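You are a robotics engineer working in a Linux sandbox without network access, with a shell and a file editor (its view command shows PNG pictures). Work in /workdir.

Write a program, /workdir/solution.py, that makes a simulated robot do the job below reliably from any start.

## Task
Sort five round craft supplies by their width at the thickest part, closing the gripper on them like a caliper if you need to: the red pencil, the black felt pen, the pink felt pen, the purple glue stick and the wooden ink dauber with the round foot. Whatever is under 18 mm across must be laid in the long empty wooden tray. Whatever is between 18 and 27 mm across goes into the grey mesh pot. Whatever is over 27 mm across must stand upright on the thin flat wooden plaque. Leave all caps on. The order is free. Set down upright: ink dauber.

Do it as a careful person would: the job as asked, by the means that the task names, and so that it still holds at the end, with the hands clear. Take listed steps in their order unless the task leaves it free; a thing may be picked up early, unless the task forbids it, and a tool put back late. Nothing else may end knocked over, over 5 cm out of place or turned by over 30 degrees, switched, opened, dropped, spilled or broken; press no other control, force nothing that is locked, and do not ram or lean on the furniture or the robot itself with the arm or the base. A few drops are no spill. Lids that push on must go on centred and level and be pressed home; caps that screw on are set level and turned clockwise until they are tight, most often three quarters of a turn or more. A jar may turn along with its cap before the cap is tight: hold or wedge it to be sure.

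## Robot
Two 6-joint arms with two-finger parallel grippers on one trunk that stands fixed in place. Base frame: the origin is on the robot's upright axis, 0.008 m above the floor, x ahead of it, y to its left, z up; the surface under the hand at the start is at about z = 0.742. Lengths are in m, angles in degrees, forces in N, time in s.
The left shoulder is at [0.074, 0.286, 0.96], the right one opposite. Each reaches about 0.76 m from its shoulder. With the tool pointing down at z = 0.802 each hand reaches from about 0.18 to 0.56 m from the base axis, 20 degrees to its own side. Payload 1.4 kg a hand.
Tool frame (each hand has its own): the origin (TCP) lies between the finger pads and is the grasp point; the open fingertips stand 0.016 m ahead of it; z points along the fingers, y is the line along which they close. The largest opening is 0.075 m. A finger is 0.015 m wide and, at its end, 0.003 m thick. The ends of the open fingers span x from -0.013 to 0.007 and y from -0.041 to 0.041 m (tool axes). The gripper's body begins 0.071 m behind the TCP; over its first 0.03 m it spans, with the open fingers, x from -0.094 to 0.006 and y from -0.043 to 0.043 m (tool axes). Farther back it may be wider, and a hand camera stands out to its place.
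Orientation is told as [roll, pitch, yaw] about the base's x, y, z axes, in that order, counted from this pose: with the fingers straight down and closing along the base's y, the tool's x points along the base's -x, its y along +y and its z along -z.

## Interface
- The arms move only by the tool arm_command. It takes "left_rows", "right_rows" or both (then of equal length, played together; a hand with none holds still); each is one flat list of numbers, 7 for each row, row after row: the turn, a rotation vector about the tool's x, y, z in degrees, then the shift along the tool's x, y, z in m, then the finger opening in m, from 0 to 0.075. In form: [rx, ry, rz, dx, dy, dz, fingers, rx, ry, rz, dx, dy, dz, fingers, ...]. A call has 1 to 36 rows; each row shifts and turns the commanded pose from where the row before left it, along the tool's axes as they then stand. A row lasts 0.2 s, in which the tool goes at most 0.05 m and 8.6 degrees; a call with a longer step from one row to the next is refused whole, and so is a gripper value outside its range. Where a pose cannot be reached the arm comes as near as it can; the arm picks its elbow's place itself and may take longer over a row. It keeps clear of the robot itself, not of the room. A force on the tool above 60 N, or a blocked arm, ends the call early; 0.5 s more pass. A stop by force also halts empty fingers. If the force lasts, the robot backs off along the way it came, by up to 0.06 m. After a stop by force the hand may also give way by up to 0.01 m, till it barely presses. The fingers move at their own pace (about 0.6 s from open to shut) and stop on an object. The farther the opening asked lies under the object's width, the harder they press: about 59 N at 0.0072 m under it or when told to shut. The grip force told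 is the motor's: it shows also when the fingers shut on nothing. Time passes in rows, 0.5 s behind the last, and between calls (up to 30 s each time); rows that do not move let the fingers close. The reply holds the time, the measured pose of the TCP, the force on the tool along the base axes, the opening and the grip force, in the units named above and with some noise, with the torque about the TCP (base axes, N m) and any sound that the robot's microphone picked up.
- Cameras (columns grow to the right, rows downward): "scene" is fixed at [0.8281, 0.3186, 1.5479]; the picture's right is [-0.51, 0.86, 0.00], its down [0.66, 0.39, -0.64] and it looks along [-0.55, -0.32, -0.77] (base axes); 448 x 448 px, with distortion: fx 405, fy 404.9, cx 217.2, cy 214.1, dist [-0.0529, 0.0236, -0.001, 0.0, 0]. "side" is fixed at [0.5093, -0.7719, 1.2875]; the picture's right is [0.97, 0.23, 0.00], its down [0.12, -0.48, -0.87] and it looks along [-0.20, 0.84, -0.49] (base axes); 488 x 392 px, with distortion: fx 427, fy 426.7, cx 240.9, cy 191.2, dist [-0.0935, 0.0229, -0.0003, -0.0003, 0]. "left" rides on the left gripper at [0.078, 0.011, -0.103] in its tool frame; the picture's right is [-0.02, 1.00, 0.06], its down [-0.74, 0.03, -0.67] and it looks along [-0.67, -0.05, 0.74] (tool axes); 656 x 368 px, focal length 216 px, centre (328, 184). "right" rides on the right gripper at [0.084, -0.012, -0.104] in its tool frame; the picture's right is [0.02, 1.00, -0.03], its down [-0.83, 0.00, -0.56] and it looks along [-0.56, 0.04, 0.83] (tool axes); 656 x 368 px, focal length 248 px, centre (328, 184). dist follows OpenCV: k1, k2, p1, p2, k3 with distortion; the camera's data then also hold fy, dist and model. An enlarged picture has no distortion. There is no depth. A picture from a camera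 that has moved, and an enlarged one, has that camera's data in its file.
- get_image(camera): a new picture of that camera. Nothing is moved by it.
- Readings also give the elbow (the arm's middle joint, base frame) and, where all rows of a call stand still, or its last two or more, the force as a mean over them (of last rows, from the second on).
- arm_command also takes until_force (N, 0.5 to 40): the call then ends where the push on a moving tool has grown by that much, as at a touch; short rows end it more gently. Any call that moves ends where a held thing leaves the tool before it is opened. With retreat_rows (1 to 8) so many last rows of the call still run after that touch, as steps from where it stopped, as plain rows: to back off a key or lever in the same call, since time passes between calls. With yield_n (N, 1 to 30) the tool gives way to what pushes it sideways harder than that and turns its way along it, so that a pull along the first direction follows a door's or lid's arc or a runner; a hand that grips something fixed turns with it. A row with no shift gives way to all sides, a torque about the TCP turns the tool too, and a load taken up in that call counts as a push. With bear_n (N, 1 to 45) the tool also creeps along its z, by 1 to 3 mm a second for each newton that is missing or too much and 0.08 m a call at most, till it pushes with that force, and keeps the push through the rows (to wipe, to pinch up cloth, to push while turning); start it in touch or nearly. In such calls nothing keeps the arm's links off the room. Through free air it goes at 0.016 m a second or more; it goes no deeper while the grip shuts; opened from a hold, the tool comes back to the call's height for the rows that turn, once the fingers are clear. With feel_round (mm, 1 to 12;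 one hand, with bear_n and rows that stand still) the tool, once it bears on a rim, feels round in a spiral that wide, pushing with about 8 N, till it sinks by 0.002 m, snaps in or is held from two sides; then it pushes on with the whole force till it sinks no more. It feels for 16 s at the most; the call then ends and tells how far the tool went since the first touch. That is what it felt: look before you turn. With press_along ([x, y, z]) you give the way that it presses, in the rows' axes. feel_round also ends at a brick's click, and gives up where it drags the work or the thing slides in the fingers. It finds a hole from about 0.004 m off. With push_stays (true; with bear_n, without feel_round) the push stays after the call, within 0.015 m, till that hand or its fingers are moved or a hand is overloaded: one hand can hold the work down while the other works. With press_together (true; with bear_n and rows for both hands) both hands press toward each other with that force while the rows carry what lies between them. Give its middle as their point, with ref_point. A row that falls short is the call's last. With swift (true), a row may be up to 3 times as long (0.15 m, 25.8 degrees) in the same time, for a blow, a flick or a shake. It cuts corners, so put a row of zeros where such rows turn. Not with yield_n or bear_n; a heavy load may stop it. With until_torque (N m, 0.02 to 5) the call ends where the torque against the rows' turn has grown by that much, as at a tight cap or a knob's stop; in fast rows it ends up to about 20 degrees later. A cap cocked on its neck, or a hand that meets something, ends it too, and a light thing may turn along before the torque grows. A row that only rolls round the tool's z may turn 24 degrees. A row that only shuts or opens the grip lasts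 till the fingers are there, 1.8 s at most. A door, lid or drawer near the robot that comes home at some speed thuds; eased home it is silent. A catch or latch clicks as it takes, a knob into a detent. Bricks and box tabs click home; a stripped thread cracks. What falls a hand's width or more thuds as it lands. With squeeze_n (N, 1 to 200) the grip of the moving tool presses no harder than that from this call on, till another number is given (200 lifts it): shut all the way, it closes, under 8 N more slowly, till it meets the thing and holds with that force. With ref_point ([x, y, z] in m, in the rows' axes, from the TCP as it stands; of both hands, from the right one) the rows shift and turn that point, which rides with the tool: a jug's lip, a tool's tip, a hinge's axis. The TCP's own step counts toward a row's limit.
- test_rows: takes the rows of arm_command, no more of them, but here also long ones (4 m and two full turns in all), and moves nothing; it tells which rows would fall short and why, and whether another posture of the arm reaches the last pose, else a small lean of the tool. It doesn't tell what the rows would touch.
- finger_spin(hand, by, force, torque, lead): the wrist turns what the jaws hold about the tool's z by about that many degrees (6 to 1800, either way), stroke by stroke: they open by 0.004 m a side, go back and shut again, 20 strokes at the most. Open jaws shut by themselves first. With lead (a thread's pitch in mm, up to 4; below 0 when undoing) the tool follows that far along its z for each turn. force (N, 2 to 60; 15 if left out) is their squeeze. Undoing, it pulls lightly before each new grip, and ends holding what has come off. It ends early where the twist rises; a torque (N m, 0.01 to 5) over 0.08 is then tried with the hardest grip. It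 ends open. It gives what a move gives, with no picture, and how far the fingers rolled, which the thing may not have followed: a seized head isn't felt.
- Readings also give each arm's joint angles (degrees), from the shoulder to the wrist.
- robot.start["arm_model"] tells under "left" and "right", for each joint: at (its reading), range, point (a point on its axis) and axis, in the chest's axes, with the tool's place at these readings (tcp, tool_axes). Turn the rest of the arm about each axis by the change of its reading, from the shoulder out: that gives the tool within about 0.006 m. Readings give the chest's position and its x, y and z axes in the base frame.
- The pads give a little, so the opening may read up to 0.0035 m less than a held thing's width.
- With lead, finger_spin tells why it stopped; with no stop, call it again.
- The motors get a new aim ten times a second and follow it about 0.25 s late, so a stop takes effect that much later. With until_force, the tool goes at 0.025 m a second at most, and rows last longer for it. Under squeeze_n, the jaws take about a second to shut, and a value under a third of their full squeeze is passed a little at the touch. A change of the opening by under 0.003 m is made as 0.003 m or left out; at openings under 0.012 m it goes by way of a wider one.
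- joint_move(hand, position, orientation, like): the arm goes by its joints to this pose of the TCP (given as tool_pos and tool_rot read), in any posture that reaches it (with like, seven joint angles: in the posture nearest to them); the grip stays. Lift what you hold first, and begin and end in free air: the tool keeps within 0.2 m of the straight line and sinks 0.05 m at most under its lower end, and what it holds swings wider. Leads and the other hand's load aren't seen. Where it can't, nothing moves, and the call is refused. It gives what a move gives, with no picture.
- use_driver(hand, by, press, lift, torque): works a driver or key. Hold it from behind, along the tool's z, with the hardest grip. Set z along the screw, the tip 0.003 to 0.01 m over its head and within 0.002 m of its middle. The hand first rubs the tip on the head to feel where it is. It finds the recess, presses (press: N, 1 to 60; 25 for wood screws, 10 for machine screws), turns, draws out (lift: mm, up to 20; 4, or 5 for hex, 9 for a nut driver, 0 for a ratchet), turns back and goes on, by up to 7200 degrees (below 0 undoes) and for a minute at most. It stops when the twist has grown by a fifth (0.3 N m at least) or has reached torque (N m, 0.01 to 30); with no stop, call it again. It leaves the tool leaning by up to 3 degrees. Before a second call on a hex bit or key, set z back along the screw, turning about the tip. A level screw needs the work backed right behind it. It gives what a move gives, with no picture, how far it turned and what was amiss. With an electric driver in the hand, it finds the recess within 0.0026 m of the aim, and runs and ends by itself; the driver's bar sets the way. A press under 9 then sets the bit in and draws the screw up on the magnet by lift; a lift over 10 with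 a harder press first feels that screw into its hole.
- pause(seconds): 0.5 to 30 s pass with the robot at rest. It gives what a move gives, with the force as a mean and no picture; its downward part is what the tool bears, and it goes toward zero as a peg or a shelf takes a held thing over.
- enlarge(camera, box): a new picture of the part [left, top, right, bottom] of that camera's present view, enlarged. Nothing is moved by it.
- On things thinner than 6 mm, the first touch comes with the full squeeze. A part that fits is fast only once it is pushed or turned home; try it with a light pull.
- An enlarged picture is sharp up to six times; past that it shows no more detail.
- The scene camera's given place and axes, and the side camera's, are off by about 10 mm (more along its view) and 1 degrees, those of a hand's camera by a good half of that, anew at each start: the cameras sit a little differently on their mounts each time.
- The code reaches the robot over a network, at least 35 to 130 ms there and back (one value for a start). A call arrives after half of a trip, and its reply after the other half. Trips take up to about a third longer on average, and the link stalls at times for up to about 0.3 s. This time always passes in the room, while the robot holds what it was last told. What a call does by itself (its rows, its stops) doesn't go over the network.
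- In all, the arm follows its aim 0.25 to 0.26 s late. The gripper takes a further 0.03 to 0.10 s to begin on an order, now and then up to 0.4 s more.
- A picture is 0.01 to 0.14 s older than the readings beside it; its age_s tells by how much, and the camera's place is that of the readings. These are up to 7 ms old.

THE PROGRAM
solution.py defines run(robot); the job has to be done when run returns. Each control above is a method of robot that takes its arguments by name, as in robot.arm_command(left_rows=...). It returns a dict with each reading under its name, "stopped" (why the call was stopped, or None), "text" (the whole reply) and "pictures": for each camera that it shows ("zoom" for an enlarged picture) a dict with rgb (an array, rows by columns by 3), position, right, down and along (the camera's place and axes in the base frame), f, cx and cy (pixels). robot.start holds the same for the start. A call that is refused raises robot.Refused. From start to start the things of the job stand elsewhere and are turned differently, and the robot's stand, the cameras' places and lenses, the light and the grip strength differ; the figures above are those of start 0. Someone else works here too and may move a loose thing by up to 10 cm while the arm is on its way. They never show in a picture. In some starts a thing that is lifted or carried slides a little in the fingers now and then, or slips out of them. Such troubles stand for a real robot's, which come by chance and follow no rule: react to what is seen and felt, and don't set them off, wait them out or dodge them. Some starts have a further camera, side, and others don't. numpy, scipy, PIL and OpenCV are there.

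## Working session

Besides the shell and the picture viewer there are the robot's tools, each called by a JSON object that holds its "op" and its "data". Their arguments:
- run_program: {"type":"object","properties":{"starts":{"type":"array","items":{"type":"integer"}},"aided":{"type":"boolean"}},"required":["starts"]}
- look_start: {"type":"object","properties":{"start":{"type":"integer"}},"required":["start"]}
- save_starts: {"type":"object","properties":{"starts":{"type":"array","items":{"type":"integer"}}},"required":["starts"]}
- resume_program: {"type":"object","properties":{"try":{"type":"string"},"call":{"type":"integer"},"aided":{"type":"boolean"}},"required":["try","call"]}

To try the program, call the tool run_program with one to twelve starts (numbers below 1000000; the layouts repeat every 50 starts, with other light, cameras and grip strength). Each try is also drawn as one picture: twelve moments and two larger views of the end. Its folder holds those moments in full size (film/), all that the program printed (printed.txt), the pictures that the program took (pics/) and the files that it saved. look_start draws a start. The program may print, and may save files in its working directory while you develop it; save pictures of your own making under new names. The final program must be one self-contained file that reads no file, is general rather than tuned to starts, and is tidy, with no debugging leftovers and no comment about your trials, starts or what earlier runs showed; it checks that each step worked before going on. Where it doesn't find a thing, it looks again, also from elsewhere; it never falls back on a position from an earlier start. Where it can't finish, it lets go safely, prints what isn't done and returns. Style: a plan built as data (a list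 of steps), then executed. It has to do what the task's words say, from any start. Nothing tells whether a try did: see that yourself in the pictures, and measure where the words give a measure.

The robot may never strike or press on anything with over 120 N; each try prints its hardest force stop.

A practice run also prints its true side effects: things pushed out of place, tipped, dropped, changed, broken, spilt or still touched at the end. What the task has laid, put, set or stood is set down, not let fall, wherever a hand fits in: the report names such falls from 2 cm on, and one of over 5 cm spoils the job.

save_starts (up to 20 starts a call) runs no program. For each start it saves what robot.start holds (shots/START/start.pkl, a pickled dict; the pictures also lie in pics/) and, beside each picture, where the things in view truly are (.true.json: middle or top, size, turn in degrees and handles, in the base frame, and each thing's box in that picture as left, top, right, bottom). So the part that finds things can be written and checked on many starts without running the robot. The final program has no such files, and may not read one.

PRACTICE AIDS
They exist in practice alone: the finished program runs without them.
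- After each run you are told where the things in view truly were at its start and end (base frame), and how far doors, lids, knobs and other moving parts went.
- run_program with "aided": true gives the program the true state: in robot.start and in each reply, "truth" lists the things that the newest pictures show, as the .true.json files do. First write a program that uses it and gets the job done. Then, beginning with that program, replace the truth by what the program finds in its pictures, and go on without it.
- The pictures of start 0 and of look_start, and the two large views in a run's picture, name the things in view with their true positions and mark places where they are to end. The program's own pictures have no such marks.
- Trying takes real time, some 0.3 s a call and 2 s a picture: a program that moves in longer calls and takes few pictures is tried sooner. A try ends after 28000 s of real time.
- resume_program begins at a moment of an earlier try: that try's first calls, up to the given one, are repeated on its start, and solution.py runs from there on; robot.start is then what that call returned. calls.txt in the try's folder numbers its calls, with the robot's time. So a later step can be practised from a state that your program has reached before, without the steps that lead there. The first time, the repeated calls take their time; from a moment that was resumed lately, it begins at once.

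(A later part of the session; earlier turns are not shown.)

```bash
cd /workdir; mkdir -p dev; cat > dev/ls.py <<'E'
import json,pickle,glob,numpy as np
def truth(s):
    T={}
    for f in glob.glob(f'/workdir/shots/{s}/pics/*.true.json'):
        for t in json.load(open(f))['things']:
            T[t['name']+('_top' if 'top' in t else '')]=t
    return T
if __name__=='__main__':
    names={}
    for s in range(35):
        T=truth(s)
        for k,t in T.items(): names.setdefault(k,[]).append((s,t))
    for k,l in names.items():
        if k.endswith('_top') or 'cap' in k: continue
        print(k,len(l))
        for s,t in l: print('   ',s,t.get('centre'),t['size'],t['yaw'],t.get('tilt'),t.get('foot_top_z'))
E
python3 dev/ls.py
```

```text
black felt pen 35
    0 [0.345, 0.256, 0.748] [0.012, 0.012, 0.127] -94.0 90 [0.741, 0.754]
    1 [0.267, 0.263, 0.749] [0.012, 0.012, 0.127] -90.0 90 [0.743, 0.756]
    2 [0.29, 0.181, 0.748] [0.012, 0.012, 0.127] -97.0 90 [0.742, 0.754]
    3 [0.313, 0.226, 0.75] [0.012, 0.012, 0.127] -93.0 90 [0.744, 0.757]
    4 [0.317, 0.184, 0.746] [0.012, 0.012, 0.127] -96.0 90 [0.74, 0.753]
    5 [0.265, 0.244, 0.747] [0.012, 0.012, 0.127] -94.0 90 [0.741, 0.753]
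    6 [0.256, 0.284, 0.75] [0.012, 0.012, 0.127] -87.0 90 [0.744, 0.756]
    7 [0.251, 0.26, 0.75] [0.012, 0.012, 0.127] -88.0 90 [0.744, 0.756]
    8 [0.294, 0.198, 0.755] [0.012, 0.012, 0.127] -94.0 90 [0.749, 0.761]
    9 [0.228, 0.281, 0.75] [0.012, 0.012, 0.127] -87.0 90 [0.743, 0.756]
    10 [0.266, 0.249, 0.757] [0.012, 0.012, 0.127] -97.0 90 [0.751, 0.764]
    11 [0.261, 0.29, 0.754] [0.012, 0.012, 0.127] -94.0 90 [0.748, 0.761]
    12 [0.222, 0.305, 0.756] [0.012, 0.012, 0.127] -85.0 90 [0.749, 0.762]
    13 [0.248, 0.272, 0.762] [0.012, 0.012, 0.127] -90.0 90 [0.756, 0.768]
    14 [0.253, 0.236, 0.756] [0.012, 0.012, 0.127] -89.0 90 [0.75, 0.763]
    15 [0.294, 0.22, 0.747] [0.012, 0.012, 0.127] -96.0 90 [0.741, 0.753]
    16 [0.272, 0.285, 0.752] [0.012, 0.012, 0.127] -88.0 90 [0.745, 0.758]
    17 [0.257, 0.297, 0.753] [0.012, 0.012, 0.127] -86.0 90 [0.747, 0.759]
    18 [0.258, 0.226, 0.761] [0.012, 0.012, 0.127] -94.0 90 [0.755, 0.767]
    19 [0.229, 0.333, 0.756] [0.012, 0.012, 0.127] -83.0 90 [0.75, 0.763]
    20 [0.328, 0.185, 0.76] [0.012, 0.012, 0.127] -96.0 90 [0.754, 0.766]
    21 [0.328, 0.185, 0.763] [0.012, 0.012, 0.127] -97.0 90 [0.757, 0.769]
    22 [0.317, 0.214, 0.753] [0.012, 0.012, 0.127] -89.0 90 [0.747, 0.76]
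    23 [0.251, 0.294, 0.764] [0.012, 0.012, 0.127] -86.0 90 [0.758, 0.77]
    24 [0.291, 0.271, 0.754] [0.012, 0.012, 0.127] -96.0 90 [0.748, 0.76]
    25 [0.251, 0.262, 0.755] [0.012, 0.012, 0.127] -90.0 90 [0.749, 0.761]
    26 [0.29, 0.291, 0.756] [0.012, 0.012, 0.127] -93.0 90 [0.75, 0.762]
    27 [0.251, 0.303, 0.764] [0.012, 0.012, 0.127] -90.0 90 [0.758, 0.77]
    28 [0.223, 0.308, 0.753] [0.012, 0.012, 0.127] -86.0 90 [0.747, 0.759]
    29 [0.272, 0.26, 0.766] [0.012, 0.012, 0.127] -90.0 90 [0.76, 0.772]
    30 [0.409, 0.246, 0.766] [0.012, 0.012, 0.127] -94.0 90 [0.76, 0.772]
    31 [0.265, 0.247, 0.746] [0.012, 0.012, 0.127] -96.0 90 [0.74, 0.752]
    32 [0.251, 0.277, 0.754] [0.012, 0.012, 0.127] -87.0 90 [0.748, 0.76]
    33 [0.211, 0.276, 0.765] [0.012, 0.012, 0.127] -87.0 90 [0.759, 0.771]
    34 [0.276, 0.245, 0.75] [0.012, 0.012, 0.127] -87.0 90 [0.743, 0.756]
pink felt pen 35
    0 [0.313, -0.032, 0.748] [0.012, 0.012, 0.127] -94.0 90 [0.741, 0.754]
    1 [0.256, -0.027, 0.749] [0.012, 0.012, 0.127] -90.0 90 [0.743, 0.756]
    2 [0.247, -0.106, 0.748] [0.012, 0.012, 0.127] -97.0 90 [0.742, 0.754]
    3 [0.289, -0.063, 0.75] [0.012, 0.012, 0.127] -93.0 90 [0.744, 0.757]
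    4 [0.276, -0.104, 0.746] [0.012, 0.012, 0.127] -96.0 90 [0.74, 0.753]
    5 [0.234, -0.044, 0.747] [0.012, 0.012, 0.127] -94.0 90 [0.741, 0.753]
    6 [0.259, -0.007, 0.75] [0.012, 0.012, 0.127] -87.0 90 [0.744, 0.756]
    7 [0.251, -0.03, 0.75] [0.012, 0.012, 0.127] -88.0 90 [0.744, 0.756]
    8 [0.263, -0.09, 0.755] [0.012, 0.012, 0.127] -94.0 90 [0.749, 0.761]
    9 [0.233, -0.01, 0.75] [0.012, 0.012, 0.127] -87.0 90 [0.743, 0.756]
    10 [0.223, -0.038, 0.757] [0.012, 0.012, 0.127] -97.0 90 [0.751, 0.764]
    11 [0.233, 0.002, 0.754] [0.012, 0.012, 0.127] -94.0 90 [0.748, 0.761]
    12 [0.237, 0.015, 0.756] [0.012, 0.012, 0.127] -85.0 90 [0.749, 0.762]
    13 [0.238, -0.018, 0.762] [0.012, 0.012, 0.127] -90.0 90 [0.756, 0.768]
    14 [0.246, -0.054, 0.756] [0.012, 0.012, 0.127] -89.0 90 [0.75, 0.763]
    15 [0.253, -0.067, 0.747] [0.012, 0.012, 0.127] -96.0 90 [0.741, 0.753]
    16 [0.271, -0.005, 0.752] [0.012, 0.012, 0.127] -88.0 90 [0.745, 0.758]
    17 [0.269, 0.007, 0.753] [0.012, 0.012, 0.127] -86.0 90 [0.747, 0.759]
    18 [0.228, -0.062, 0.761] [0.012, 0.012, 0.127] -94.0 90 [0.755, 0.767]
    19 [0.252, 0.044, 0.756] [0.012, 0.012, 0.127] -83.0 90 [0.75, 0.763]
    20 [0.286, -0.102, 0.76] [0.012, 0.012, 0.127] -96.0 90 [0.754, 0.766]
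    21 [0.282, -0.101, 0.763] [0.012, 0.012, 0.127] -97.0 90 [0.757, 0.769]
    22 [0.31, -0.076, 0.753] [0.012, 0.012, 0.127] -89.0 90 [0.747, 0.76]
    23 [0.26, 0.004, 0.764] [0.012, 0.012, 0.127] -86.0 90 [0.758, 0.77]
    24 [0.25, -0.016, 0.754] [0.012, 0.012, 0.127] -96.0 90 [0.748, 0.76]
    25 [0.243, -0.028, 0.755] [0.012, 0.012, 0.127] -90.0 90 [0.749, 0.761]
    26 [0.266, 0.002, 0.756] [0.012, 0.012, 0.127] -93.0 90 [0.75, 0.762]
    27 [0.241, 0.013, 0.764] [0.012, 0.012, 0.127] -90.0 90 [0.758, 0.77]
    28 [0.234, 0.018, 0.753] [0.012, 0.012, 0.127] -86.0 90 [0.747, 0.759]
    29 [0.265, -0.03, 0.766] [0.012, 0.012, 0.127] -90.0 90 [0.76, 0.772]
    30 [0.376, -0.043, 0.766] [0.012, 0.012, 0.127] -94.0 90 [0.76, 0.772]
    31 [0.226, -0.041, 0.746] [0.012, 0.012, 0.127] -96.0 90 [0.74, 0.752]
    32 [0.259, -0.013, 0.754] [0.012, 0.012, 0.127] -87.0 90 [0.748, 0.76]
    33 [0.219, -0.014, 0.765] [0.012, 0.012, 0.127] -87.0 90 [0.759, 0.771]
    34 [0.282, -0.045, 0.75] [0.012, 0.012, 0.127] -87.0 90 [0.743, 0.756]
red pencil 35
    0 [0.352, -0.243, 0.745] [0.175, 0.008, 0.007] -62.0 0 [0.741, 0.749]
    1 [0.359, -0.127, 0.747] [0.175, 0.008, 0.007] -118.0 0 [0.743, 0.75]
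    2 [0.274, -0.326, 0.746] [0.175, 0.008, 0.007] 74.0 0 [0.742, 0.749]
    3 [0.341, -0.207, 0.748] [0.175, 0.008, 0.007] -75.0 0 [0.744, 0.751]
    4 [0.378, -0.191, 0.744] [0.175, 0.008, 0.007] 96.0 0 [0.74, 0.747]
    5 [0.318, -0.183, 0.744] [0.175, 0.008, 0.007] -9.0 0 [0.741, 0.748]
    6 [0.35, -0.168, 0.747] [0.175, 0.008, 0.007] -29.0 0 [0.744, 0.751]
    7 [0.333, -0.137, 0.747] [0.175, 0.008, 0.007] 169.0 0 [0.744, 0.751]
    8 [0.322, -0.186, 0.752] [0.175, 0.008, 0.007] 26.0 0 [0.749, 0.756]
    9 [0.299, -0.166, 0.747] [0.175, 0.008, 0.007] 12.0 0 [0.743, 0.751]
    10 [0.246, -0.165, 0.755] [0.175, 0.008, 0.007] 34.0 0 [0.751, 0.758]
    11 [0.307, -0.111, 0.752] [0.175, 0.008, 0.007] -101.0 0 [0.748, 0.755]
    12 [0.313, -0.195, 0.753] [0.175, 0.008, 0.007] -40.0 0 [0.749, 0.757]
    13 [0.253, -0.146, 0.76] [0.175, 0.008, 0.007] 117.0 0 [0.756, 0.763]
    14 [0.305, -0.214, 0.754] [0.175, 0.008, 0.007] -104.0 0 [0.75, 0.757]
    15 [0.288, -0.227, 0.744] [0.175, 0.008, 0.007] -109.0 0 [0.741, 0.748]
    16 [0.323, -0.159, 0.749] [0.175, 0.008, 0.007] -20.0 0 [0.745, 0.753]
    17 [0.301, -0.087, 0.751] [0.175, 0.008, 0.007] -135.0 0 [0.747, 0.754]
    18 [0.284, -0.253, 0.758] [0.175, 0.008, 0.007] -117.0 0 [0.755, 0.762]
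    19 [0.352, -0.027, 0.754] [0.175, 0.008, 0.007] 64.0 0 [0.75, 0.757]
    20 [0.313, -0.316, 0.758] [0.175, 0.008, 0.007] -79.0 0 [0.754, 0.761]
    21 [0.362, -0.259, 0.761] [0.175, 0.008, 0.007] 173.0 0 [0.757, 0.764]
    22 [0.354, -0.211, 0.751] [0.175, 0.008, 0.007] -60.0 0 [0.747, 0.754]
    23 [0.289, -0.092, 0.761] [0.175, 0.008, 0.007] 46.0 0 [0.758, 0.765]
    24 [0.273, -0.094, 0.751] [0.175, 0.008, 0.007] -159.0 0 [0.748, 0.755]
    25 [0.288, -0.23, 0.752] [0.175, 0.008, 0.007] -168.0 0 [0.749, 0.756]
    26 [0.31, -0.124, 0.753] [0.175, 0.008, 0.007] -35.0 0 [0.75, 0.757]
    27 [0.305, -0.129, 0.762] [0.175, 0.008, 0.007] -95.0 0 [0.758, 0.765]
    28 [0.309, -0.147, 0.75] [0.175, 0.008, 0.007] -89.0 0 [0.747, 0.754]
    29 [0.33, -0.181, 0.763] [0.175, 0.008, 0.007] -20.0 0 [0.76, 0.767]
    30 [0.419, -0.146, 0.763] [0.175, 0.008, 0.007] 147.0 0 [0.76, 0.767]
    31 [0.326, -0.09, 0.744] [0.175, 0.008, 0.007] -96.0 0 [0.74, 0.747]
    32 [0.28, -0.133, 0.751] [0.175, 0.008, 0.007] -118.0 0 [0.748, 0.755]
    33 [0.254, -0.131, 0.763] [0.175, 0.008, 0.007] -43.0 0 [0.759, 0.766]
    34 [0.338, -0.151, 0.747] [0.175, 0.008, 0.007] -98.0 0 [0.743, 0.751]
ink dauber 35
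    0 [0.432, -0.226, 0.774] [0.031, 0.031, 0.065] 50.0 0 [0.741, 0.806]
    1 [0.427, -0.112, 0.776] [0.031, 0.031, 0.065] -157.0 0 [0.743, 0.808]
    2 [0.364, -0.388, 0.774] [0.031, 0.031, 0.065] -137.0 0 [0.742, 0.807]
    3 [0.387, -0.205, 0.777] [0.031, 0.031, 0.065] -154.0 0 [0.744, 0.809]
    4 [0.443, -0.191, 0.773] [0.031, 0.031, 0.065] -151.0 0 [0.74, 0.805]
    5 [0.3, -0.336, 0.773] [0.031, 0.031, 0.065] -30.0 0 [0.741, 0.806]
    6 [0.425, -0.116, 0.776] [0.031, 0.031, 0.065] 97.0 0 [0.744, 0.809]
    7 [0.433, -0.102, 0.776] [0.031, 0.031, 0.065] 25.0 0 [0.744, 0.809]
    8 [0.409, -0.195, 0.781] [0.031, 0.031, 0.065] -167.0 0 [0.749, 0.814]
    9 [0.403, -0.186, 0.776] [0.031, 0.031, 0.065] -102.0 0 [0.743, 0.808]
    10 [0.418, -0.227, 0.784] [0.031, 0.031, 0.065] -100.0 0 [0.751, 0.816]
    11 [0.372, -0.155, 0.781] [0.031, 0.031, 0.065] -128.0 0 [0.748, 0.813]
    12 [0.429, -0.233, 0.782] [0.031, 0.031, 0.065] -67.0 0 [0.749, 0.814]
    13 [0.389, -0.103, 0.788] [0.031, 0.031, 0.065] 147.0 0 [0.756, 0.821]
    14 [0.397, -0.168, 0.783] [0.031, 0.031, 0.065] 4.0 0 [0.75, 0.815]
    15 [0.374, -0.25, 0.773] [0.031, 0.031, 0.065] 95.0 0 [0.741, 0.806]
    16 [0.421, -0.111, 0.778] [0.031, 0.031, 0.065] -138.0 0 [0.745, 0.81]
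    17 [0.424, -0.068, 0.779] [0.031, 0.031, 0.065] 151.0 0 [0.747, 0.812]
    18 [0.393, -0.141, 0.787] [0.031, 0.031, 0.065] -8.0 0 [0.755, 0.82]
    19 [0.433, -0.041, 0.783] [0.031, 0.031, 0.065] 107.0 0 [0.75, 0.815]
    20 [0.37, -0.323, 0.787] [0.031, 0.031, 0.065] 133.0 0 [0.754, 0.819]
    21 [0.433, -0.317, 0.79] [0.031, 0.031, 0.065] -49.0 0 [0.757, 0.822]
    22 [0.467, -0.182, 0.78] [0.031, 0.031, 0.065] -154.0 0 [0.747, 0.812]
    23 [0.376, -0.24, 0.79] [0.031, 0.031, 0.065] -32.0 0 [0.758, 0.823]
    24 [0.301, -0.242, 0.78] [0.031, 0.031, 0.065] -94.0 0 [0.748, 0.813]
    25 [0.394, -0.266, 0.781] [0.031, 0.031, 0.065] 165.0 0 [0.749, 0.814]
    26 [0.379, -0.205, 0.782] [0.031, 0.031, 0.065] 36.0 0 [0.75, 0.815]
    27 [0.351, -0.132, 0.791] [0.031, 0.031, 0.065] 167.0 0 [0.758, 0.823]
    28 [0.482, -0.228, 0.779] [0.031, 0.031, 0.065] -141.0 0 [0.747, 0.812]
    29 [0.418, -0.294, 0.792] [0.031, 0.031, 0.065] 84.0 0 [0.76, 0.825]
    30 [0.416, -0.312, 0.792] [0.031, 0.031, 0.065] -16.0 0 [0.76, 0.825]
    31 [0.375, -0.13, 0.773] [0.031, 0.031, 0.065] 159.0 0 [0.74, 0.805]
    32 [0.42, -0.11, 0.78] [0.031, 0.031, 0.065] 89.0 0 [0.748, 0.813]
    33 [0.357, -0.23, 0.792] [0.031, 0.031, 0.065] -62.0 0 [0.759, 0.824]
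    34 [0.379, -0.162, 0.776] [0.031, 0.031, 0.065] -94.0 0 [0.743, 0.808]
glue stick 35
    0 [0.479, -0.121, 0.781] [0.024, 0.024, 0.078] -104.0 0 [0.742, 0.82]
    1 [0.456, -0.254, 0.785] [0.026, 0.026, 0.084] -91.0 0 [0.743, 0.827]
    2 [0.38, -0.196, 0.783] [0.025, 0.025, 0.082] -85.0 0 [0.742, 0.824]
    3 [0.435, -0.18, 0.782] [0.023, 0.023, 0.075] -77.0 0 [0.744, 0.819]
    4 [0.443, -0.336, 0.778] [0.023, 0.023, 0.075] -80.0 0 [0.74, 0.815]
    5 [0.397, -0.139, 0.778] [0.022, 0.022, 0.074] -101.0 0 [0.741, 0.814]
    6 [0.451, -0.197, 0.783] [0.024, 0.024, 0.079] -72.0 0 [0.744, 0.822]
    7 [0.372, -0.269, 0.785] [0.025, 0.025, 0.081] -105.0 0 [0.744, 0.825]
    8 [0.382, -0.292, 0.786] [0.022, 0.022, 0.074] -100.0 0 [0.749, 0.823]
    9 [0.393, -0.115, 0.783] [0.024, 0.024, 0.08] -97.0 0 [0.743, 0.823]
    10 [0.385, -0.146, 0.79] [0.023, 0.023, 0.077] -79.0 0 [0.751, 0.828]
    11 [0.374, -0.11, 0.788] [0.024, 0.024, 0.08] -110.0 0 [0.748, 0.829]
    12 [0.412, -0.075, 0.787] [0.023, 0.023, 0.076] -92.0 0 [0.749, 0.825]
    13 [0.383, -0.304, 0.793] [0.023, 0.023, 0.074] -106.0 0 [0.756, 0.83]
    14 [0.373, -0.233, 0.791] [0.025, 0.025, 0.082] -96.0 0 [0.75, 0.832]
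    15 [0.408, -0.189, 0.78] [0.024, 0.024, 0.079] -86.0 0 [0.741, 0.82]
    16 [0.457, -0.218, 0.785] [0.024, 0.024, 0.08] -72.0 0 [0.745, 0.825]
    17 [0.446, -0.25, 0.786] [0.024, 0.024, 0.079] -104.0 0 [0.747, 0.826]
    18 [0.476, -0.264, 0.795] [0.025, 0.025, 0.081] -93.0 0 [0.755, 0.836]
    19 [0.47, -0.102, 0.791] [0.025, 0.025, 0.082] -73.0 0 [0.75, 0.832]
    20 [0.421, -0.233, 0.791] [0.022, 0.022, 0.073] -81.0 0 [0.754, 0.827]
    21 [0.416, -0.21, 0.799] [0.026, 0.026, 0.084] -80.0 0 [0.757, 0.841]
    22 [0.499, -0.299, 0.789] [0.025, 0.025, 0.082] -104.0 0 [0.747, 0.83]
    23 [0.438, -0.054, 0.799] [0.025, 0.025, 0.082] -81.0 0 [0.758, 0.84]
    24 [0.386, -0.131, 0.789] [0.025, 0.025, 0.081] -78.0 0 [0.748, 0.829]
    25 [0.418, -0.12, 0.791] [0.026, 0.026, 0.085] -95.0 0 [0.749, 0.834]
    26 [0.399, -0.089, 0.79] [0.025, 0.025, 0.081] -76.0 0 [0.75, 0.83]
    27 [0.415, -0.055, 0.799] [0.025, 0.025, 0.082] -87.0 0 [0.758, 0.84]
    28 [0.379, -0.049, 0.786] [0.024, 0.024, 0.079] -88.0 0 [0.747, 0.825]
    29 [0.439, -0.128, 0.801] [0.025, 0.025, 0.082] -90.0 0 [0.76, 0.842]
    30 [0.533, -0.124, 0.798] [0.023, 0.023, 0.077] -94.0 0 [0.76, 0.836]
    31 [0.311, -0.262, 0.779] [0.024, 0.024, 0.078] -106.0 0 [0.74, 0.818]
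    32 [0.421, -0.201, 0.787] [0.024, 0.024, 0.079] -97.0 0 [0.748, 0.827]
    33 [0.401, -0.074, 0.801] [0.026, 0.026, 0.084] -99.0 0 [0.759, 0.843]
    34 [0.429, -0.105, 0.78] [0.022, 0.022, 0.074] -71.0 0 [0.743, 0.817]
pencil tray 35
    0 [0.398, 0.118, 0.747] [0.2, 0.125, 0.012] -29.0 0 [0.741, 0.753]
    1 [0.327, 0.156, 0.749] [0.2, 0.125, 0.012] 12.0 0 [0.743, 0.755]
    2 [0.314, 0.009, 0.748] [0.2, 0.125, 0.012] -28.0 0 [0.742, 0.754]
    3 [0.37, 0.09, 0.75] [0.2, 0.125, 0.012] 142.0 0 [0.744, 0.756]
    4 [0.413, 0.057, 0.746] [0.2, 0.125, 0.012] 175.0 0 [0.74, 0.752]
    5 [0.319, 0.085, 0.747] [0.2, 0.125, 0.012] 178.0 0 [0.741, 0.753]
    6 [0.359, 0.16, 0.75] [0.2, 0.125, 0.012] -25.0 0 [0.744, 0.756]
    7 [0.284, 0.115, 0.75] [0.2, 0.125, 0.012] -116.0 0 [0.744, 0.756]
    8 [0.36, 0.063, 0.755] [0.2, 0.125, 0.012] 167.0 0 [0.749, 0.761]
    9 [0.304, 0.143, 0.749] [0.2, 0.125, 0.012] 65.0 0 [0.743, 0.755]
    10 [0.306, 0.08, 0.757] [0.2, 0.125, 0.012] 179.0 0 [0.751, 0.763]
    11 [0.285, 0.182, 0.754] [0.2, 0.125, 0.012] 8.0 0 [0.748, 0.76]
    12 [0.309, 0.148, 0.755] [0.2, 0.125, 0.012] 89.0 0 [0.749, 0.761]
    13 [0.284, 0.169, 0.762] [0.2, 0.125, 0.012] -11.0 0 [0.756, 0.768]
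    14 [0.294, 0.089, 0.756] [0.2, 0.125, 0.012] 27.0 0 [0.75, 0.762]
    15 [0.383, 0.059, 0.747] [0.2, 0.125, 0.012] -102.0 0 [0.741, 0.753]
    16 [0.373, 0.095, 0.751] [0.2, 0.125, 0.012] -13.0 0 [0.745, 0.757]
    17 [0.365, 0.158, 0.753] [0.2, 0.125, 0.012] 104.0 0 [0.747, 0.759]
    18 [0.395, 0.175, 0.761] [0.2, 0.125, 0.012] -100.0 0 [0.755, 0.767]
    19 [0.338, 0.189, 0.756] [0.2, 0.125, 0.012] 3.0 0 [0.75, 0.762]
    20 [0.389, 0.037, 0.76] [0.2, 0.125, 0.012] -17.0 0 [0.754, 0.766]
    21 [0.395, 0.025, 0.763] [0.2, 0.125, 0.012] -7.0 0 [0.757, 0.769]
    22 [0.382, 0.076, 0.753] [0.2, 0.125, 0.012] -82.0 0 [0.747, 0.759]
    23 [0.315, 0.133, 0.764] [0.2, 0.125, 0.012] 144.0 0 [0.758, 0.77]
    24 [0.306, 0.09, 0.754] [0.2, 0.125, 0.012] 158.0 0 [0.748, 0.76]
    25 [0.305, 0.13, 0.755] [0.2, 0.125, 0.012] 170.0 0 [0.749, 0.761]
    26 [0.384, 0.144, 0.756] [0.2, 0.125, 0.012] 179.0 0 [0.75, 0.762]
    27 [0.284, 0.153, 0.764] [0.2, 0.125, 0.012] 47.0 0 [0.758, 0.77]
    28 [0.31, 0.2, 0.753] [0.2, 0.125, 0.012] 4.0 0 [0.747, 0.759]
    29 [0.313, 0.095, 0.766] [0.2, 0.125, 0.012] -19.0 0 [0.76, 0.772]
    30 [0.48, 0.087, 0.766] [0.2, 0.125, 0.012] 83.0 0 [0.76, 0.772]
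    31 [0.326, 0.09, 0.746] [0.2, 0.125, 0.012] 6.0 0 [0.74, 0.752]
    32 [0.351, 0.133, 0.754] [0.2, 0.125, 0.012] 119.0 0 [0.748, 0.76]
    33 [0.249, 0.103, 0.765] [0.2, 0.125, 0.012] -156.0 0 [0.759, 0.771]
    34 [0.345, 0.089, 0.749] [0.2, 0.125, 0.012] -152.0 0 [0.743, 0.755]
wooden plaque 35
    0 [0.526, -0.219, 0.743] [0.1, 0.056, 0.004] -55.0 0 [0.741, 0.745]
    1 [0.516, -0.164, 0.745] [0.1, 0.056, 0.004] -126.0 0 [0.743, 0.747]
    2 [0.464, -0.275, 0.744] [0.1, 0.056, 0.004] -148.0 0 [0.742, 0.746]
    3 [0.542, -0.282, 0.746] [0.1, 0.056, 0.004] -133.0 0 [0.744, 0.748]
    4 [0.494, -0.324, 0.742] [0.1, 0.056, 0.004] 124.0 0 [0.74, 0.744]
    5 [0.468, -0.223, 0.743] [0.1, 0.056, 0.004] 148.0 0 [0.741, 0.745]
    6 [0.505, -0.044, 0.746] [0.1, 0.056, 0.004] 159.0 0 [0.744, 0.748]
    7 [0.507, -0.164, 0.746] [0.1, 0.056, 0.004] -169.0 0 [0.744, 0.748]
    8 [0.508, -0.293, 0.751] [0.1, 0.056, 0.004] -51.0 0 [0.749, 0.753]
    9 [0.494, -0.138, 0.745] [0.1, 0.056, 0.004] -18.0 0 [0.743, 0.747]
    10 [0.485, -0.142, 0.753] [0.1, 0.056, 0.004] 176.0 0 [0.751, 0.755]
    11 [0.464, -0.216, 0.75] [0.1, 0.056, 0.004] 172.0 0 [0.748, 0.752]
    12 [0.51, -0.111, 0.751] [0.1, 0.056, 0.004] -52.0 0 [0.749, 0.753]
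    13 [0.499, -0.218, 0.758] [0.1, 0.056, 0.004] -94.0 0 [0.756, 0.76]
    14 [0.486, -0.217, 0.752] [0.1, 0.056, 0.004] -163.0 0 [0.75, 0.754]
    15 [0.466, -0.301, 0.743] [0.1, 0.056, 0.004] 28.0 0 [0.741, 0.745]
    16 [0.536, -0.21, 0.747] [0.1, 0.056, 0.004] 111.0 0 [0.745, 0.749]
    17 [0.526, -0.134, 0.749] [0.1, 0.056, 0.004] 68.0 0 [0.747, 0.751]
    18 [0.419, -0.25, 0.757] [0.1, 0.056, 0.004] 85.0 0 [0.755, 0.759]
    19 [0.545, -0.091, 0.752] [0.1, 0.056, 0.004] -92.0 0 [0.75, 0.754]
    20 [0.51, -0.348, 0.756] [0.1, 0.056, 0.004] 6.0 0 [0.754, 0.758]
    21 [0.548, -0.295, 0.759] [0.1, 0.056, 0.004] -118.0 0 [0.757, 0.761]
    22 [0.578, -0.189, 0.749] [0.1, 0.056, 0.004] -98.0 0 [0.747, 0.751]
    23 [0.538, -0.146, 0.76] [0.1, 0.056, 0.004] 26.0 0 [0.758, 0.762]
    24 [0.542, -0.14, 0.75] [0.1, 0.056, 0.004] 85.0 0 [0.748, 0.752]
    25 [0.502, -0.187, 0.751] [0.1, 0.056, 0.004] 28.0 0 [0.749, 0.753]
    26 [0.475, -0.175, 0.752] [0.1, 0.056, 0.004] -82.0 0 [0.75, 0.754]
    27 [0.427, -0.145, 0.76] [0.1, 0.056, 0.004] -60.0 0 [0.758, 0.762]
    28 [0.504, -0.128, 0.749] [0.1, 0.056, 0.004] 63.0 0 [0.747, 0.751]
    29 [0.474, -0.238, 0.762] [0.1, 0.056, 0.004] 89.0 0 [0.76, 0.764]
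    30 [0.606, -0.256, 0.762] [0.1, 0.056, 0.004] -14.0 0 [0.76, 0.764]
    31 [0.451, -0.281, 0.742] [0.1, 0.056, 0.004] -141.0 0 [0.74, 0.744]
    32 [0.539, -0.143, 0.75] [0.1, 0.056, 0.004] -105.0 0 [0.748, 0.752]
    33 [0.436, -0.192, 0.761] [0.1, 0.056, 0.004] 81.0 0 [0.759, 0.763]
    34 [0.556, -0.253, 0.745] [0.1, 0.056, 0.004] -23.0 0 [0.743, 0.747]
pen pot 22
    0 [0.59, -0.033, 0.787] [0.075, 0.075, 0.091] -2.0 0 [0.741, 0.833]
    1 [0.51, -0.009, 0.792] [0.083, 0.083, 0.098] -95.0 0 [0.743, 0.841]
    2 [0.498, -0.102, 0.791] [0.082, 0.082, 0.099] 23.0 0 [0.742, 0.841]
    3 [0.472, -0.091, 0.793] [0.081, 0.081, 0.098] -87.0 0 [0.744, 0.842]
    4 [0.55, -0.127, 0.792] [0.081, 0.081, 0.103] 94.0 0 [0.74, 0.844]
    5 [0.517, -0.029, 0.788] [0.081, 0.081, 0.095] -101.0 0 [0.741, 0.835]
    6 [0.404, -0.01, 0.79] [0.08, 0.08, 0.092] 6.0 0 [0.744, 0.836]
    7 [0.488, -0.028, 0.793] [0.083, 0.083, 0.099] 72.0 0 [0.744, 0.843]
    8 [0.513, -0.143, 0.801] [0.074, 0.074, 0.104] 68.0 0 [0.749, 0.853]
    14 [0.53, -0.078, 0.803] [0.085, 0.085, 0.106] -74.0 0 [0.75, 0.856]
    15 [0.504, -0.181, 0.791] [0.079, 0.079, 0.1] -180.0 0 [0.741, 0.84]
    18 [0.418, -0.064, 0.805] [0.078, 0.078, 0.101] 140.0 0 [0.755, 0.855]
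    19 [0.51, 0.046, 0.799] [0.076, 0.076, 0.098] 121.0 0 [0.75, 0.848]
    20 [0.532, -0.184, 0.8] [0.078, 0.078, 0.091] 126.0 0 [0.754, 0.845]
    21 [0.539, -0.159, 0.805] [0.086, 0.086, 0.095] 3.0 0 [0.757, 0.852]
    25 [0.528, -0.08, 0.798] [0.084, 0.084, 0.099] -105.0 0 [0.749, 0.848]
    26 [0.498, -0.025, 0.796] [0.082, 0.082, 0.092] 87.0 0 [0.75, 0.842]
    29 [0.523, -0.081, 0.81] [0.075, 0.075, 0.1] -135.0 0 [0.76, 0.86]
    30 [0.627, -0.114, 0.811] [0.079, 0.079, 0.102] 95.0 0 [0.76, 0.862]
    31 [0.47, -0.162, 0.791] [0.077, 0.077, 0.102] -13.0 0 [0.74, 0.842]
    32 [0.537, -0.01, 0.794] [0.077, 0.077, 0.093] -79.0 0 [0.748, 0.841]
    34 [0.562, -0.052, 0.795] [0.075, 0.075, 0.103] -99.0 0 [0.743, 0.847]
crumpled pink paper ball 34
    0 [0.524, -0.358, 0.755] [0.031, 0.03, 0.027] -125.0 0 [0.741, 0.768]
    1 [0.547, -0.344, 0.757] [0.032, 0.032, 0.028] -96.0 0 [0.743, 0.771]
    2 [0.42, -0.444, 0.755] [0.033, 0.032, 0.027] -119.0 0 [0.742, 0.769]
    4 [0.458, -0.417, 0.754] [0.031, 0.031, 0.028] -150.0 0 [0.74, 0.768]
    5 [0.48, -0.393, 0.753] [0.032, 0.031, 0.025] -38.0 0 [0.741, 0.766]
    6 [0.499, -0.239, 0.758] [0.033, 0.032, 0.029] -99.0 0 [0.744, 0.772]
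    7 [0.482, -0.339, 0.757] [0.031, 0.031, 0.027] -112.0 0 [0.744, 0.771]
    8 [0.458, -0.378, 0.762] [0.033, 0.033, 0.025] -140.0 0 [0.749, 0.774]
    9 [0.534, -0.308, 0.757] [0.033, 0.032, 0.027] -48.0 0 [0.743, 0.771]
    10 [0.447, -0.323, 0.765] [0.035, 0.034, 0.027] -121.0 0 [0.751, 0.778]
    11 [0.45, -0.304, 0.761] [0.034, 0.034, 0.026] -78.0 0 [0.748, 0.774]
    12 [0.493, -0.269, 0.762] [0.035, 0.034, 0.025] -91.0 0 [0.749, 0.774]
    13 [0.468, -0.339, 0.77] [0.031, 0.03, 0.028] -137.0 0 [0.756, 0.784]
    14 [0.534, -0.381, 0.763] [0.031, 0.031, 0.025] -60.0 0 [0.75, 0.775]
    15 [0.514, -0.412, 0.754] [0.035, 0.035, 0.026] -49.0 0 [0.741, 0.767]
    16 [0.542, -0.328, 0.759] [0.035, 0.034, 0.028] -40.0 0 [0.745, 0.773]
    17 [0.503, -0.298, 0.76] [0.031, 0.031, 0.026] -35.0 0 [0.747, 0.773]
    18 [0.426, -0.388, 0.769] [0.031, 0.03, 0.028] -140.0 0 [0.755, 0.782]
    19 [0.578, -0.196, 0.763] [0.033, 0.032, 0.025] -56.0 0 [0.75, 0.775]
    20 [0.482, -0.449, 0.767] [0.032, 0.031, 0.026] -92.0 0 [0.754, 0.78]
    21 [0.53, -0.459, 0.77] [0.034, 0.033, 0.026] -118.0 0 [0.757, 0.783]
    22 [0.588, -0.403, 0.76] [0.034, 0.034, 0.026] -50.0 0 [0.747, 0.773]
    23 [0.548, -0.301, 0.771] [0.035, 0.035, 0.027] -99.0 0 [0.758, 0.784]
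    24 [0.425, -0.307, 0.762] [0.032, 0.032, 0.028] -113.0 0 [0.748, 0.776]
    25 [0.518, -0.297, 0.762] [0.034, 0.034, 0.026] -126.0 0 [0.749, 0.775]
    26 [0.492, -0.315, 0.764] [0.032, 0.032, 0.028] -139.0 0 [0.75, 0.778]
    27 [0.448, -0.284, 0.771] [0.034, 0.034, 0.025] -44.0 0 [0.758, 0.783]
    28 [0.528, -0.28, 0.759] [0.031, 0.031, 0.024] -118.0 0 [0.747, 0.771]
    29 [0.518, -0.332, 0.774] [0.034, 0.033, 0.028] -143.0 0 [0.76, 0.788]
    30 [0.613, -0.382, 0.772] [0.035, 0.035, 0.025] -45.0 0 [0.76, 0.785]
    31 [0.499, -0.396, 0.753] [0.034, 0.034, 0.026] -111.0 0 [0.74, 0.766]
    32 [0.579, -0.236, 0.76] [0.035, 0.034, 0.025] -46.0 0 [0.748, 0.773]
    33 [0.442, -0.296, 0.772] [0.034, 0.033, 0.026] -69.0 0 [0.759, 0.786]
    34 [0.615, -0.342, 0.758] [0.034, 0.034, 0.028] -99.0 0 [0.743, 0.772]
rubber stamp 27
    1 [0.608, -0.285, 0.78] [0.06, 0.028, 0.074] -121.0 0 [0.743, 0.817]
    2 [0.628, -0.383, 0.779] [0.06, 0.028, 0.074] -134.0 0 [0.742, 0.816]
    4 [0.608, -0.403, 0.777] [0.06, 0.028, 0.074] -141.0 0 [0.74, 0.814]
    5 [0.551, -0.274, 0.778] [0.06, 0.028, 0.074] -114.0 0 [0.741, 0.815]
    8 [0.646, -0.335, 0.786] [0.06, 0.028, 0.074] -44.0 0 [0.749, 0.823]
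    9 [0.6, -0.237, 0.78] [0.06, 0.028, 0.074] -112.0 0 [0.743, 0.817]
    10 [0.509, -0.279, 0.788] [0.06, 0.028, 0.074] -59.0 0 [0.751, 0.825]
    11 [0.592, -0.238, 0.785] [0.06, 0.028, 0.074] -76.0 0 [0.748, 0.822]
    12 [0.599, -0.189, 0.786] [0.06, 0.028, 0.074] -91.0 0 [0.749, 0.823]
    13 [0.58, -0.221, 0.793] [0.06, 0.028, 0.074] -99.0 0 [0.756, 0.83]
    14 [0.619, -0.28, 0.787] [0.06, 0.028, 0.074] -127.0 0 [0.75, 0.824]
    16 [0.621, -0.256, 0.782] [0.06, 0.028, 0.074] -117.0 0 [0.745, 0.819]
    17 [0.62, -0.219, 0.784] [0.06, 0.028, 0.074] -44.0 0 [0.747, 0.821]
    18 [0.504, -0.339, 0.792] [0.06, 0.028, 0.074] -52.0 0 [0.755, 0.829]
    20 [0.616, -0.391, 0.791] [0.06, 0.028, 0.074] -119.0 0 [0.754, 0.828]
    21 [0.641, -0.368, 0.794] [0.06, 0.028, 0.074] -48.0 0 [0.757, 0.831]
    22 [0.69, -0.285, 0.784] [0.06, 0.028, 0.074] -128.0 0 [0.747, 0.821]
    23 [0.608, -0.237, 0.795] [0.06, 0.028, 0.074] -102.0 0 [0.758, 0.832]
    24 [0.538, -0.327, 0.785] [0.06, 0.028, 0.074] -119.0 0 [0.748, 0.822]
    25 [0.602, -0.275, 0.786] [0.06, 0.028, 0.074] -72.0 0 [0.749, 0.823]
    26 [0.6, -0.268, 0.787] [0.06, 0.028, 0.074] -68.0 0 [0.75, 0.824]
    27 [0.585, -0.265, 0.795] [0.06, 0.028, 0.074] -105.0 0 [0.758, 0.832]
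    28 [0.595, -0.236, 0.784] [0.06, 0.028, 0.074] -108.0 0 [0.747, 0.821]
    29 [0.57, -0.199, 0.797] [0.06, 0.028, 0.074] -87.0 0 [0.76, 0.834]
    30 [0.726, -0.299, 0.797] [0.06, 0.028, 0.074] -54.0 0 [0.76, 0.834]
    31 [0.574, -0.307, 0.777] [0.06, 0.028, 0.074] -77.0 0 [0.74, 0.814]
    33 [0.541, -0.189, 0.796] [0.06, 0.028, 0.074] -81.0 0 [0.759, 0.833]
bone folder 14
    6 [0.589, 0.177, 0.747] [0.144, 0.021, 0.006] -60.0 0 [0.744, 0.75]
    9 [0.6, 0.171, 0.746] [0.15, 0.022, 0.006] -2.0 0 [0.743, 0.749]
    11 [0.489, 0.116, 0.751] [0.144, 0.022, 0.006] -13.0 0 [0.748, 0.754]
    12 [0.495, 0.189, 0.752] [0.158, 0.023, 0.006] -7.0 0 [0.749, 0.755]
    13 [0.548, 0.177, 0.759] [0.158, 0.024, 0.006] 32.0 0 [0.756, 0.762]
    16 [0.55, 0.158, 0.748] [0.144, 0.021, 0.006] -21.0 0 [0.745, 0.751]
    17 [0.569, 0.14, 0.75] [0.143, 0.021, 0.006] -38.0 0 [0.747, 0.753]
    19 [0.567, 0.269, 0.753] [0.151, 0.023, 0.006] -16.0 0 [0.75, 0.757]
    23 [0.521, 0.206, 0.761] [0.159, 0.024, 0.006] -29.0 180 [0.758, 0.764]
    24 [0.542, 0.075, 0.751] [0.145, 0.022, 0.006] -17.0 0 [0.748, 0.754]
    27 [0.507, 0.168, 0.761] [0.142, 0.021, 0.006] -27.0 0 [0.758, 0.764]
    32 [0.511, 0.201, 0.751] [0.157, 0.023, 0.006] 163.0 180 [0.748, 0.754]
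    33 [0.559, 0.187, 0.762] [0.158, 0.024, 0.006] -26.0 0 [0.759, 0.765]
    34 [0.602, 0.142, 0.747] [0.15, 0.022, 0.006] -30.0 180 [0.743, 0.75]
lilac blossom paper 17Traceback (most recent call last):
  File "/workdir/dev/ls.py", line 16, in <module>
    for s,t in l: print('   ',s,t.get('centre'),t['size'],t['yaw'],t.get('tilt'),t.get('foot_top_z'))
                                                ~^^^^^^^^
KeyError: 'size'
```

```bash
cd /workdir; cat > dev/mont.py <<'E'
import pickle,numpy as np,cv2,sys
cam=sys.argv[1]; ss=list(map(int,sys.argv[3:])); nc=int(sys.argv[2])
ims=[]
for s in ss:
    d=pickle.load(open(f'shots/{s}/start.pkl','rb'))
    im=np.ascontiguousarray(d['pictures'][cam]['rgb'][:,:,::-1]); cv2.putText(im,str(s),(5,20),0,0.7,(0,255,255),2); ims.append(im)
H=max(i.shape[0] for i in ims);W=max(i.shape[1] for i in ims)
M=np.zeros((H*((len(ims)+nc-1)//nc),W*nc,3),np.uint8)
for k,i in enumerate(ims): M[k//nc*H:k//nc*H+i.shape[0],k%nc*W:k%nc*W+i.shape[1]]=i
cv2.imwrite('dev/m_'+cam+'.png',M)
E
python3 dev/mont.py scene 4 0 1 2 3 4 5 6 7 8 9 10 11; python3 dev/mont.py right 3 0 1 2 3 4 5 6 7 8 9 10 11
python3 -c "
import pickle
for s in range(35):
    d=pickle.load(open(f'shots/{s}/start.pkl','rb'))
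    print(s,d['left_tool_pos'],d['right_tool_pos'],[(c,p['rgb'].shape[:2],p['f']) for c,p in d['pictures'].items()], d['pictures']['scene']['position'])
"
```

```text
0 [0.2662, 0.0616, 1.0233] [0.2993, -0.1488, 1.0241] [('scene', (448, 448), 405.0), ('right', (368, 656), 248.3), ('left', (368, 656), 216.2), ('side', (392, 488), 427.0)] [0.8281 0.3186 1.5479]
1 [0.3057, 0.2999, 1.031] [0.279, -0.1836, 1.032] [('scene', (448, 448), 488.5), ('right', (368, 656), 212.8), ('left', (368, 656), 208.9), ('side', (392, 488), 491.5)] [0.7846 0.218  1.6159]
2 [0.3061, 0.2997, 1.0324] [0.308, -0.3534, 1.0319] [('scene', (448, 448), 521.8), ('right', (368, 656), 257.4), ('left', (368, 656), 240.7), ('side', (392, 488), 421.1)] [0.6058 0.3166 1.6508]
3 [0.3035, 0.2995, 1.0327] [0.2653, -0.1991, 1.0332] [('scene', (448, 448), 435.5), ('right', (368, 656), 229.5), ('left', (368, 656), 226.3), ('side', (392, 488), 467.1)] [ 0.8058 -0.5846  1.457 ]
4 [0.3052, 0.2999, 1.0336] [0.2833, -0.274, 1.0341] [('scene', (448, 448), 464.3), ('right', (368, 656), 229.5), ('left', (368, 656), 221.1), ('side', (392, 488), 475.9)] [ 0.8685 -0.0029  1.6673]
5 [0.3059, 0.3002, 1.027] [0.2989, -0.2542, 1.0271] [('scene', (448, 448), 534.3), ('right', (368, 656), 222.6), ('left', (368, 656), 262.9), ('side', (392, 488), 466.0)] [0.7845 0.1648 1.6051]
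6 [0.2478, 0.113, 1.0275] [0.2479, -0.1153, 1.0268] [('scene', (448, 448), 500.5), ('right', (368, 656), 249.3), ('left', (368, 656), 215.4), ('side', (392, 488), 419.6)] [0.7352 0.3287 1.5639]
7 [0.3056, 0.3005, 1.0329] [0.2833, -0.1773, 1.033] [('scene', (448, 448), 531.9), ('right', (368, 656), 265.5), ('left', (368, 656), 211.2), ('side', (392, 488), 496.9)] [0.8873 0.0993 1.5246]
8 [0.3986, 0.3032, 0.8849] [0.3987, -0.3022, 0.8844] [('scene', (448, 448), 485.8), ('right', (368, 656), 215.6), ('left', (368, 656), 214.4), ('side', (392, 488), 491.9)] [0.818  0.1807 1.6871]
9 [0.3989, 0.301, 0.8846] [0.3941, -0.3022, 0.8844] [('scene', (448, 448), 541.1), ('right', (368, 656), 233.0), ('left', (368, 656), 213.0), ('side', (392, 488), 501.8)] [0.7954 0.0893 1.6206]
10 [0.3936, 0.2999, 0.8875] [0.3977, -0.2995, 0.8846] [('scene', (448, 448), 513.2), ('right', (368, 656), 258.9), ('left', (368, 656), 211.8), ('side', (392, 488), 410.6)] [0.692  0.2206 1.6313]
11 [0.3981, 0.3004, 0.8856] [0.3962, -0.3027, 0.8843] [('scene', (448, 448), 468.0), ('right', (368, 656), 220.9), ('left', (368, 656), 215.8), ('side', (392, 488), 491.9)] [ 0.853  -0.3574  1.4434]
12 [0.3965, 0.2972, 0.8844] [0.3975, -0.2994, 0.8843] [('scene', (448, 448), 491.1), ('right', (368, 656), 223.2), ('left', (368, 656), 245.1), ('side', (392, 488), 432.2)] [ 0.9466 -0.1333  1.4979]
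13 [0.3971, 0.3029, 0.885] [0.3982, -0.2991, 0.8846] [('scene', (448, 448), 443.3), ('right', (368, 656), 220.3), ('left', (368, 656), 233.8), ('side', (392, 488), 413.6)] [0.2187 0.7473 1.3776]
14 [0.3968, 0.3026, 0.8858] [0.3984, -0.2997, 0.8844] [('scene', (448, 448), 509.0), ('right', (368, 656), 224.3), ('left', (368, 656), 242.9), ('side', (392, 488), 375.9)] [0.8183 0.0462 1.6294]
15 [0.3032, 0.2988, 1.0311] [0.29, -0.2665, 1.0315] [('scene', (448, 448), 485.5), ('right', (368, 656), 262.8), ('left', (368, 656), 218.8), ('side', (392, 488), 393.2)] [0.9155 0.1448 1.568 ]
16 [0.3961, 0.3026, 0.8852] [0.3966, -0.3031, 0.8846] [('scene', (448, 448), 432.1), ('right', (368, 656), 241.0), ('left', (368, 656), 227.6), ('side', (392, 488), 522.2)] [ 0.7895 -0.1146  1.6746]
17 [0.3978, 0.2993, 0.8916] [0.4, -0.3026, 0.8893] [('scene', (448, 448), 499.3), ('right', (368, 656), 228.3), ('left', (368, 656), 239.3), ('side', (392, 488), 506.9)] [ 0.9453 -0.104   1.5297]
18 [0.399, 0.303, 0.8865] [0.3988, -0.3032, 0.885] [('scene', (448, 448), 495.8), ('right', (368, 656), 245.0), ('left', (368, 656), 247.6), ('side', (392, 488), 461.4)] [ 0.9136 -0.0574  1.4845]
19 [0.3972, 0.3027, 0.8853] [0.3967, -0.3005, 0.8842] [('scene', (448, 448), 435.7), ('right', (368, 656), 249.8), ('left', (368, 656), 213.1), ('side', (392, 488), 443.8)] [ 0.818  -0.0692  1.6376]
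20 [0.3062, 0.2999, 1.0335] [0.2786, -0.2783, 1.0341] [('scene', (448, 448), 389.0), ('right', (368, 656), 218.8), ('left', (368, 656), 261.1), ('side', (392, 488), 398.9)] [0.9887 0.218  1.4924]
21 [0.3971, 0.3, 0.8858] [0.3971, -0.3025, 0.8844] [('scene', (448, 448), 506.1), ('right', (368, 656), 246.3), ('left', (368, 656), 262.1), ('side', (392, 488), 398.5)] [1.033  0.3308 1.4294]
22 [0.3972, 0.3022, 0.8852] [0.3963, -0.3023, 0.8844] [('scene', (448, 448), 526.9), ('right', (368, 656), 258.6), ('left', (368, 656), 230.6), ('side', (392, 488), 506.9)] [ 0.9232 -0.0146  1.5825]
23 [0.3966, 0.3018, 0.885] [0.3967, -0.3026, 0.8844] [('scene', (448, 448), 436.7), ('right', (368, 656), 243.0), ('left', (368, 656), 256.5), ('side', (392, 488), 467.0)] [ 0.8975 -0.1516  1.5596]
24 [0.3979, 0.3003, 0.8852] [0.3968, -0.3006, 0.8841] [('scene', (448, 448), 494.0), ('right', (368, 656), 259.4), ('left', (368, 656), 214.1), ('side', (392, 488), 499.4)] [ 0.8938 -0.0539  1.5313]
25 [0.3971, 0.2993, 0.8858] [0.3976, -0.3027, 0.8846] [('scene', (448, 448), 468.4), ('right', (368, 656), 215.7), ('left', (368, 656), 216.2), ('side', (392, 488), 427.0)] [0.8476 0.2316 1.5598]
26 [0.306, 0.3002, 1.0329] [0.2954, -0.1626, 1.035] [('scene', (448, 448), 542.7), ('right', (368, 656), 235.7), ('left', (368, 656), 209.6), ('side', (392, 488), 430.0)] [ 0.8244 -0.1438  1.5731]
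27 [0.3985, 0.3005, 0.888] [0.3961, -0.3, 0.886] [('scene', (448, 448), 480.4), ('right', (368, 656), 222.3), ('left', (368, 656), 259.0), ('side', (392, 488), 501.8)] [ 0.7898 -0.2515  1.579 ]
28 [0.2384, 0.135, 1.0339] [0.3976, -0.2994, 0.8843] [('scene', (448, 448), 463.3), ('right', (368, 656), 223.8), ('left', (368, 656), 232.0), ('side', (392, 488), 419.3)] [0.8738 0.1036 1.5545]
29 [0.3968, 0.3027, 0.8846] [0.3971, -0.2993, 0.8842] [('scene', (448, 448), 466.4), ('right', (368, 656), 213.6), ('left', (368, 656), 258.0), ('side', (392, 488), 382.1)] [0.7969 0.096  1.6439]
30 [0.3976, 0.3007, 0.886] [0.3943, -0.2996, 0.8848] [('scene', (448, 448), 501.1), ('right', (368, 656), 213.8), ('left', (368, 656), 231.0), ('side', (392, 488), 443.5)] [ 0.9883 -0.133   1.5994]
31 [0.3057, 0.2984, 1.0324] [0.2956, -0.261, 1.0332] [('scene', (448, 448), 466.5), ('right', (368, 656), 236.5), ('left', (368, 656), 245.5), ('side', (392, 488), 379.2)] [0.85   0.0723 1.6222]
32 [0.3107, 0.3019, 1.0318] [0.287, -0.1723, 1.0319] [('scene', (448, 448), 511.2), ('right', (368, 656), 233.1), ('left', (368, 656), 236.7), ('side', (392, 488), 395.0)] [0.7723 0.3668 1.5942]
33 [0.393, 0.3028, 0.8917] [0.3982, -0.2995, 0.8846] [('scene', (448, 448), 497.3), ('right', (368, 656), 210.6), ('left', (368, 656), 218.0), ('side', (392, 488), 511.9)] [0.841  0.095  1.5769]
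34 [0.3981, 0.2997, 0.8925] [0.4011, -0.3028, 0.8905] [('scene', (448, 448), 436.7), ('right', (368, 656), 253.4), ('left', (368, 656), 243.9), ('side', (392, 488), 447.7)] [ 0.9076 -0.3137  1.5578]
```

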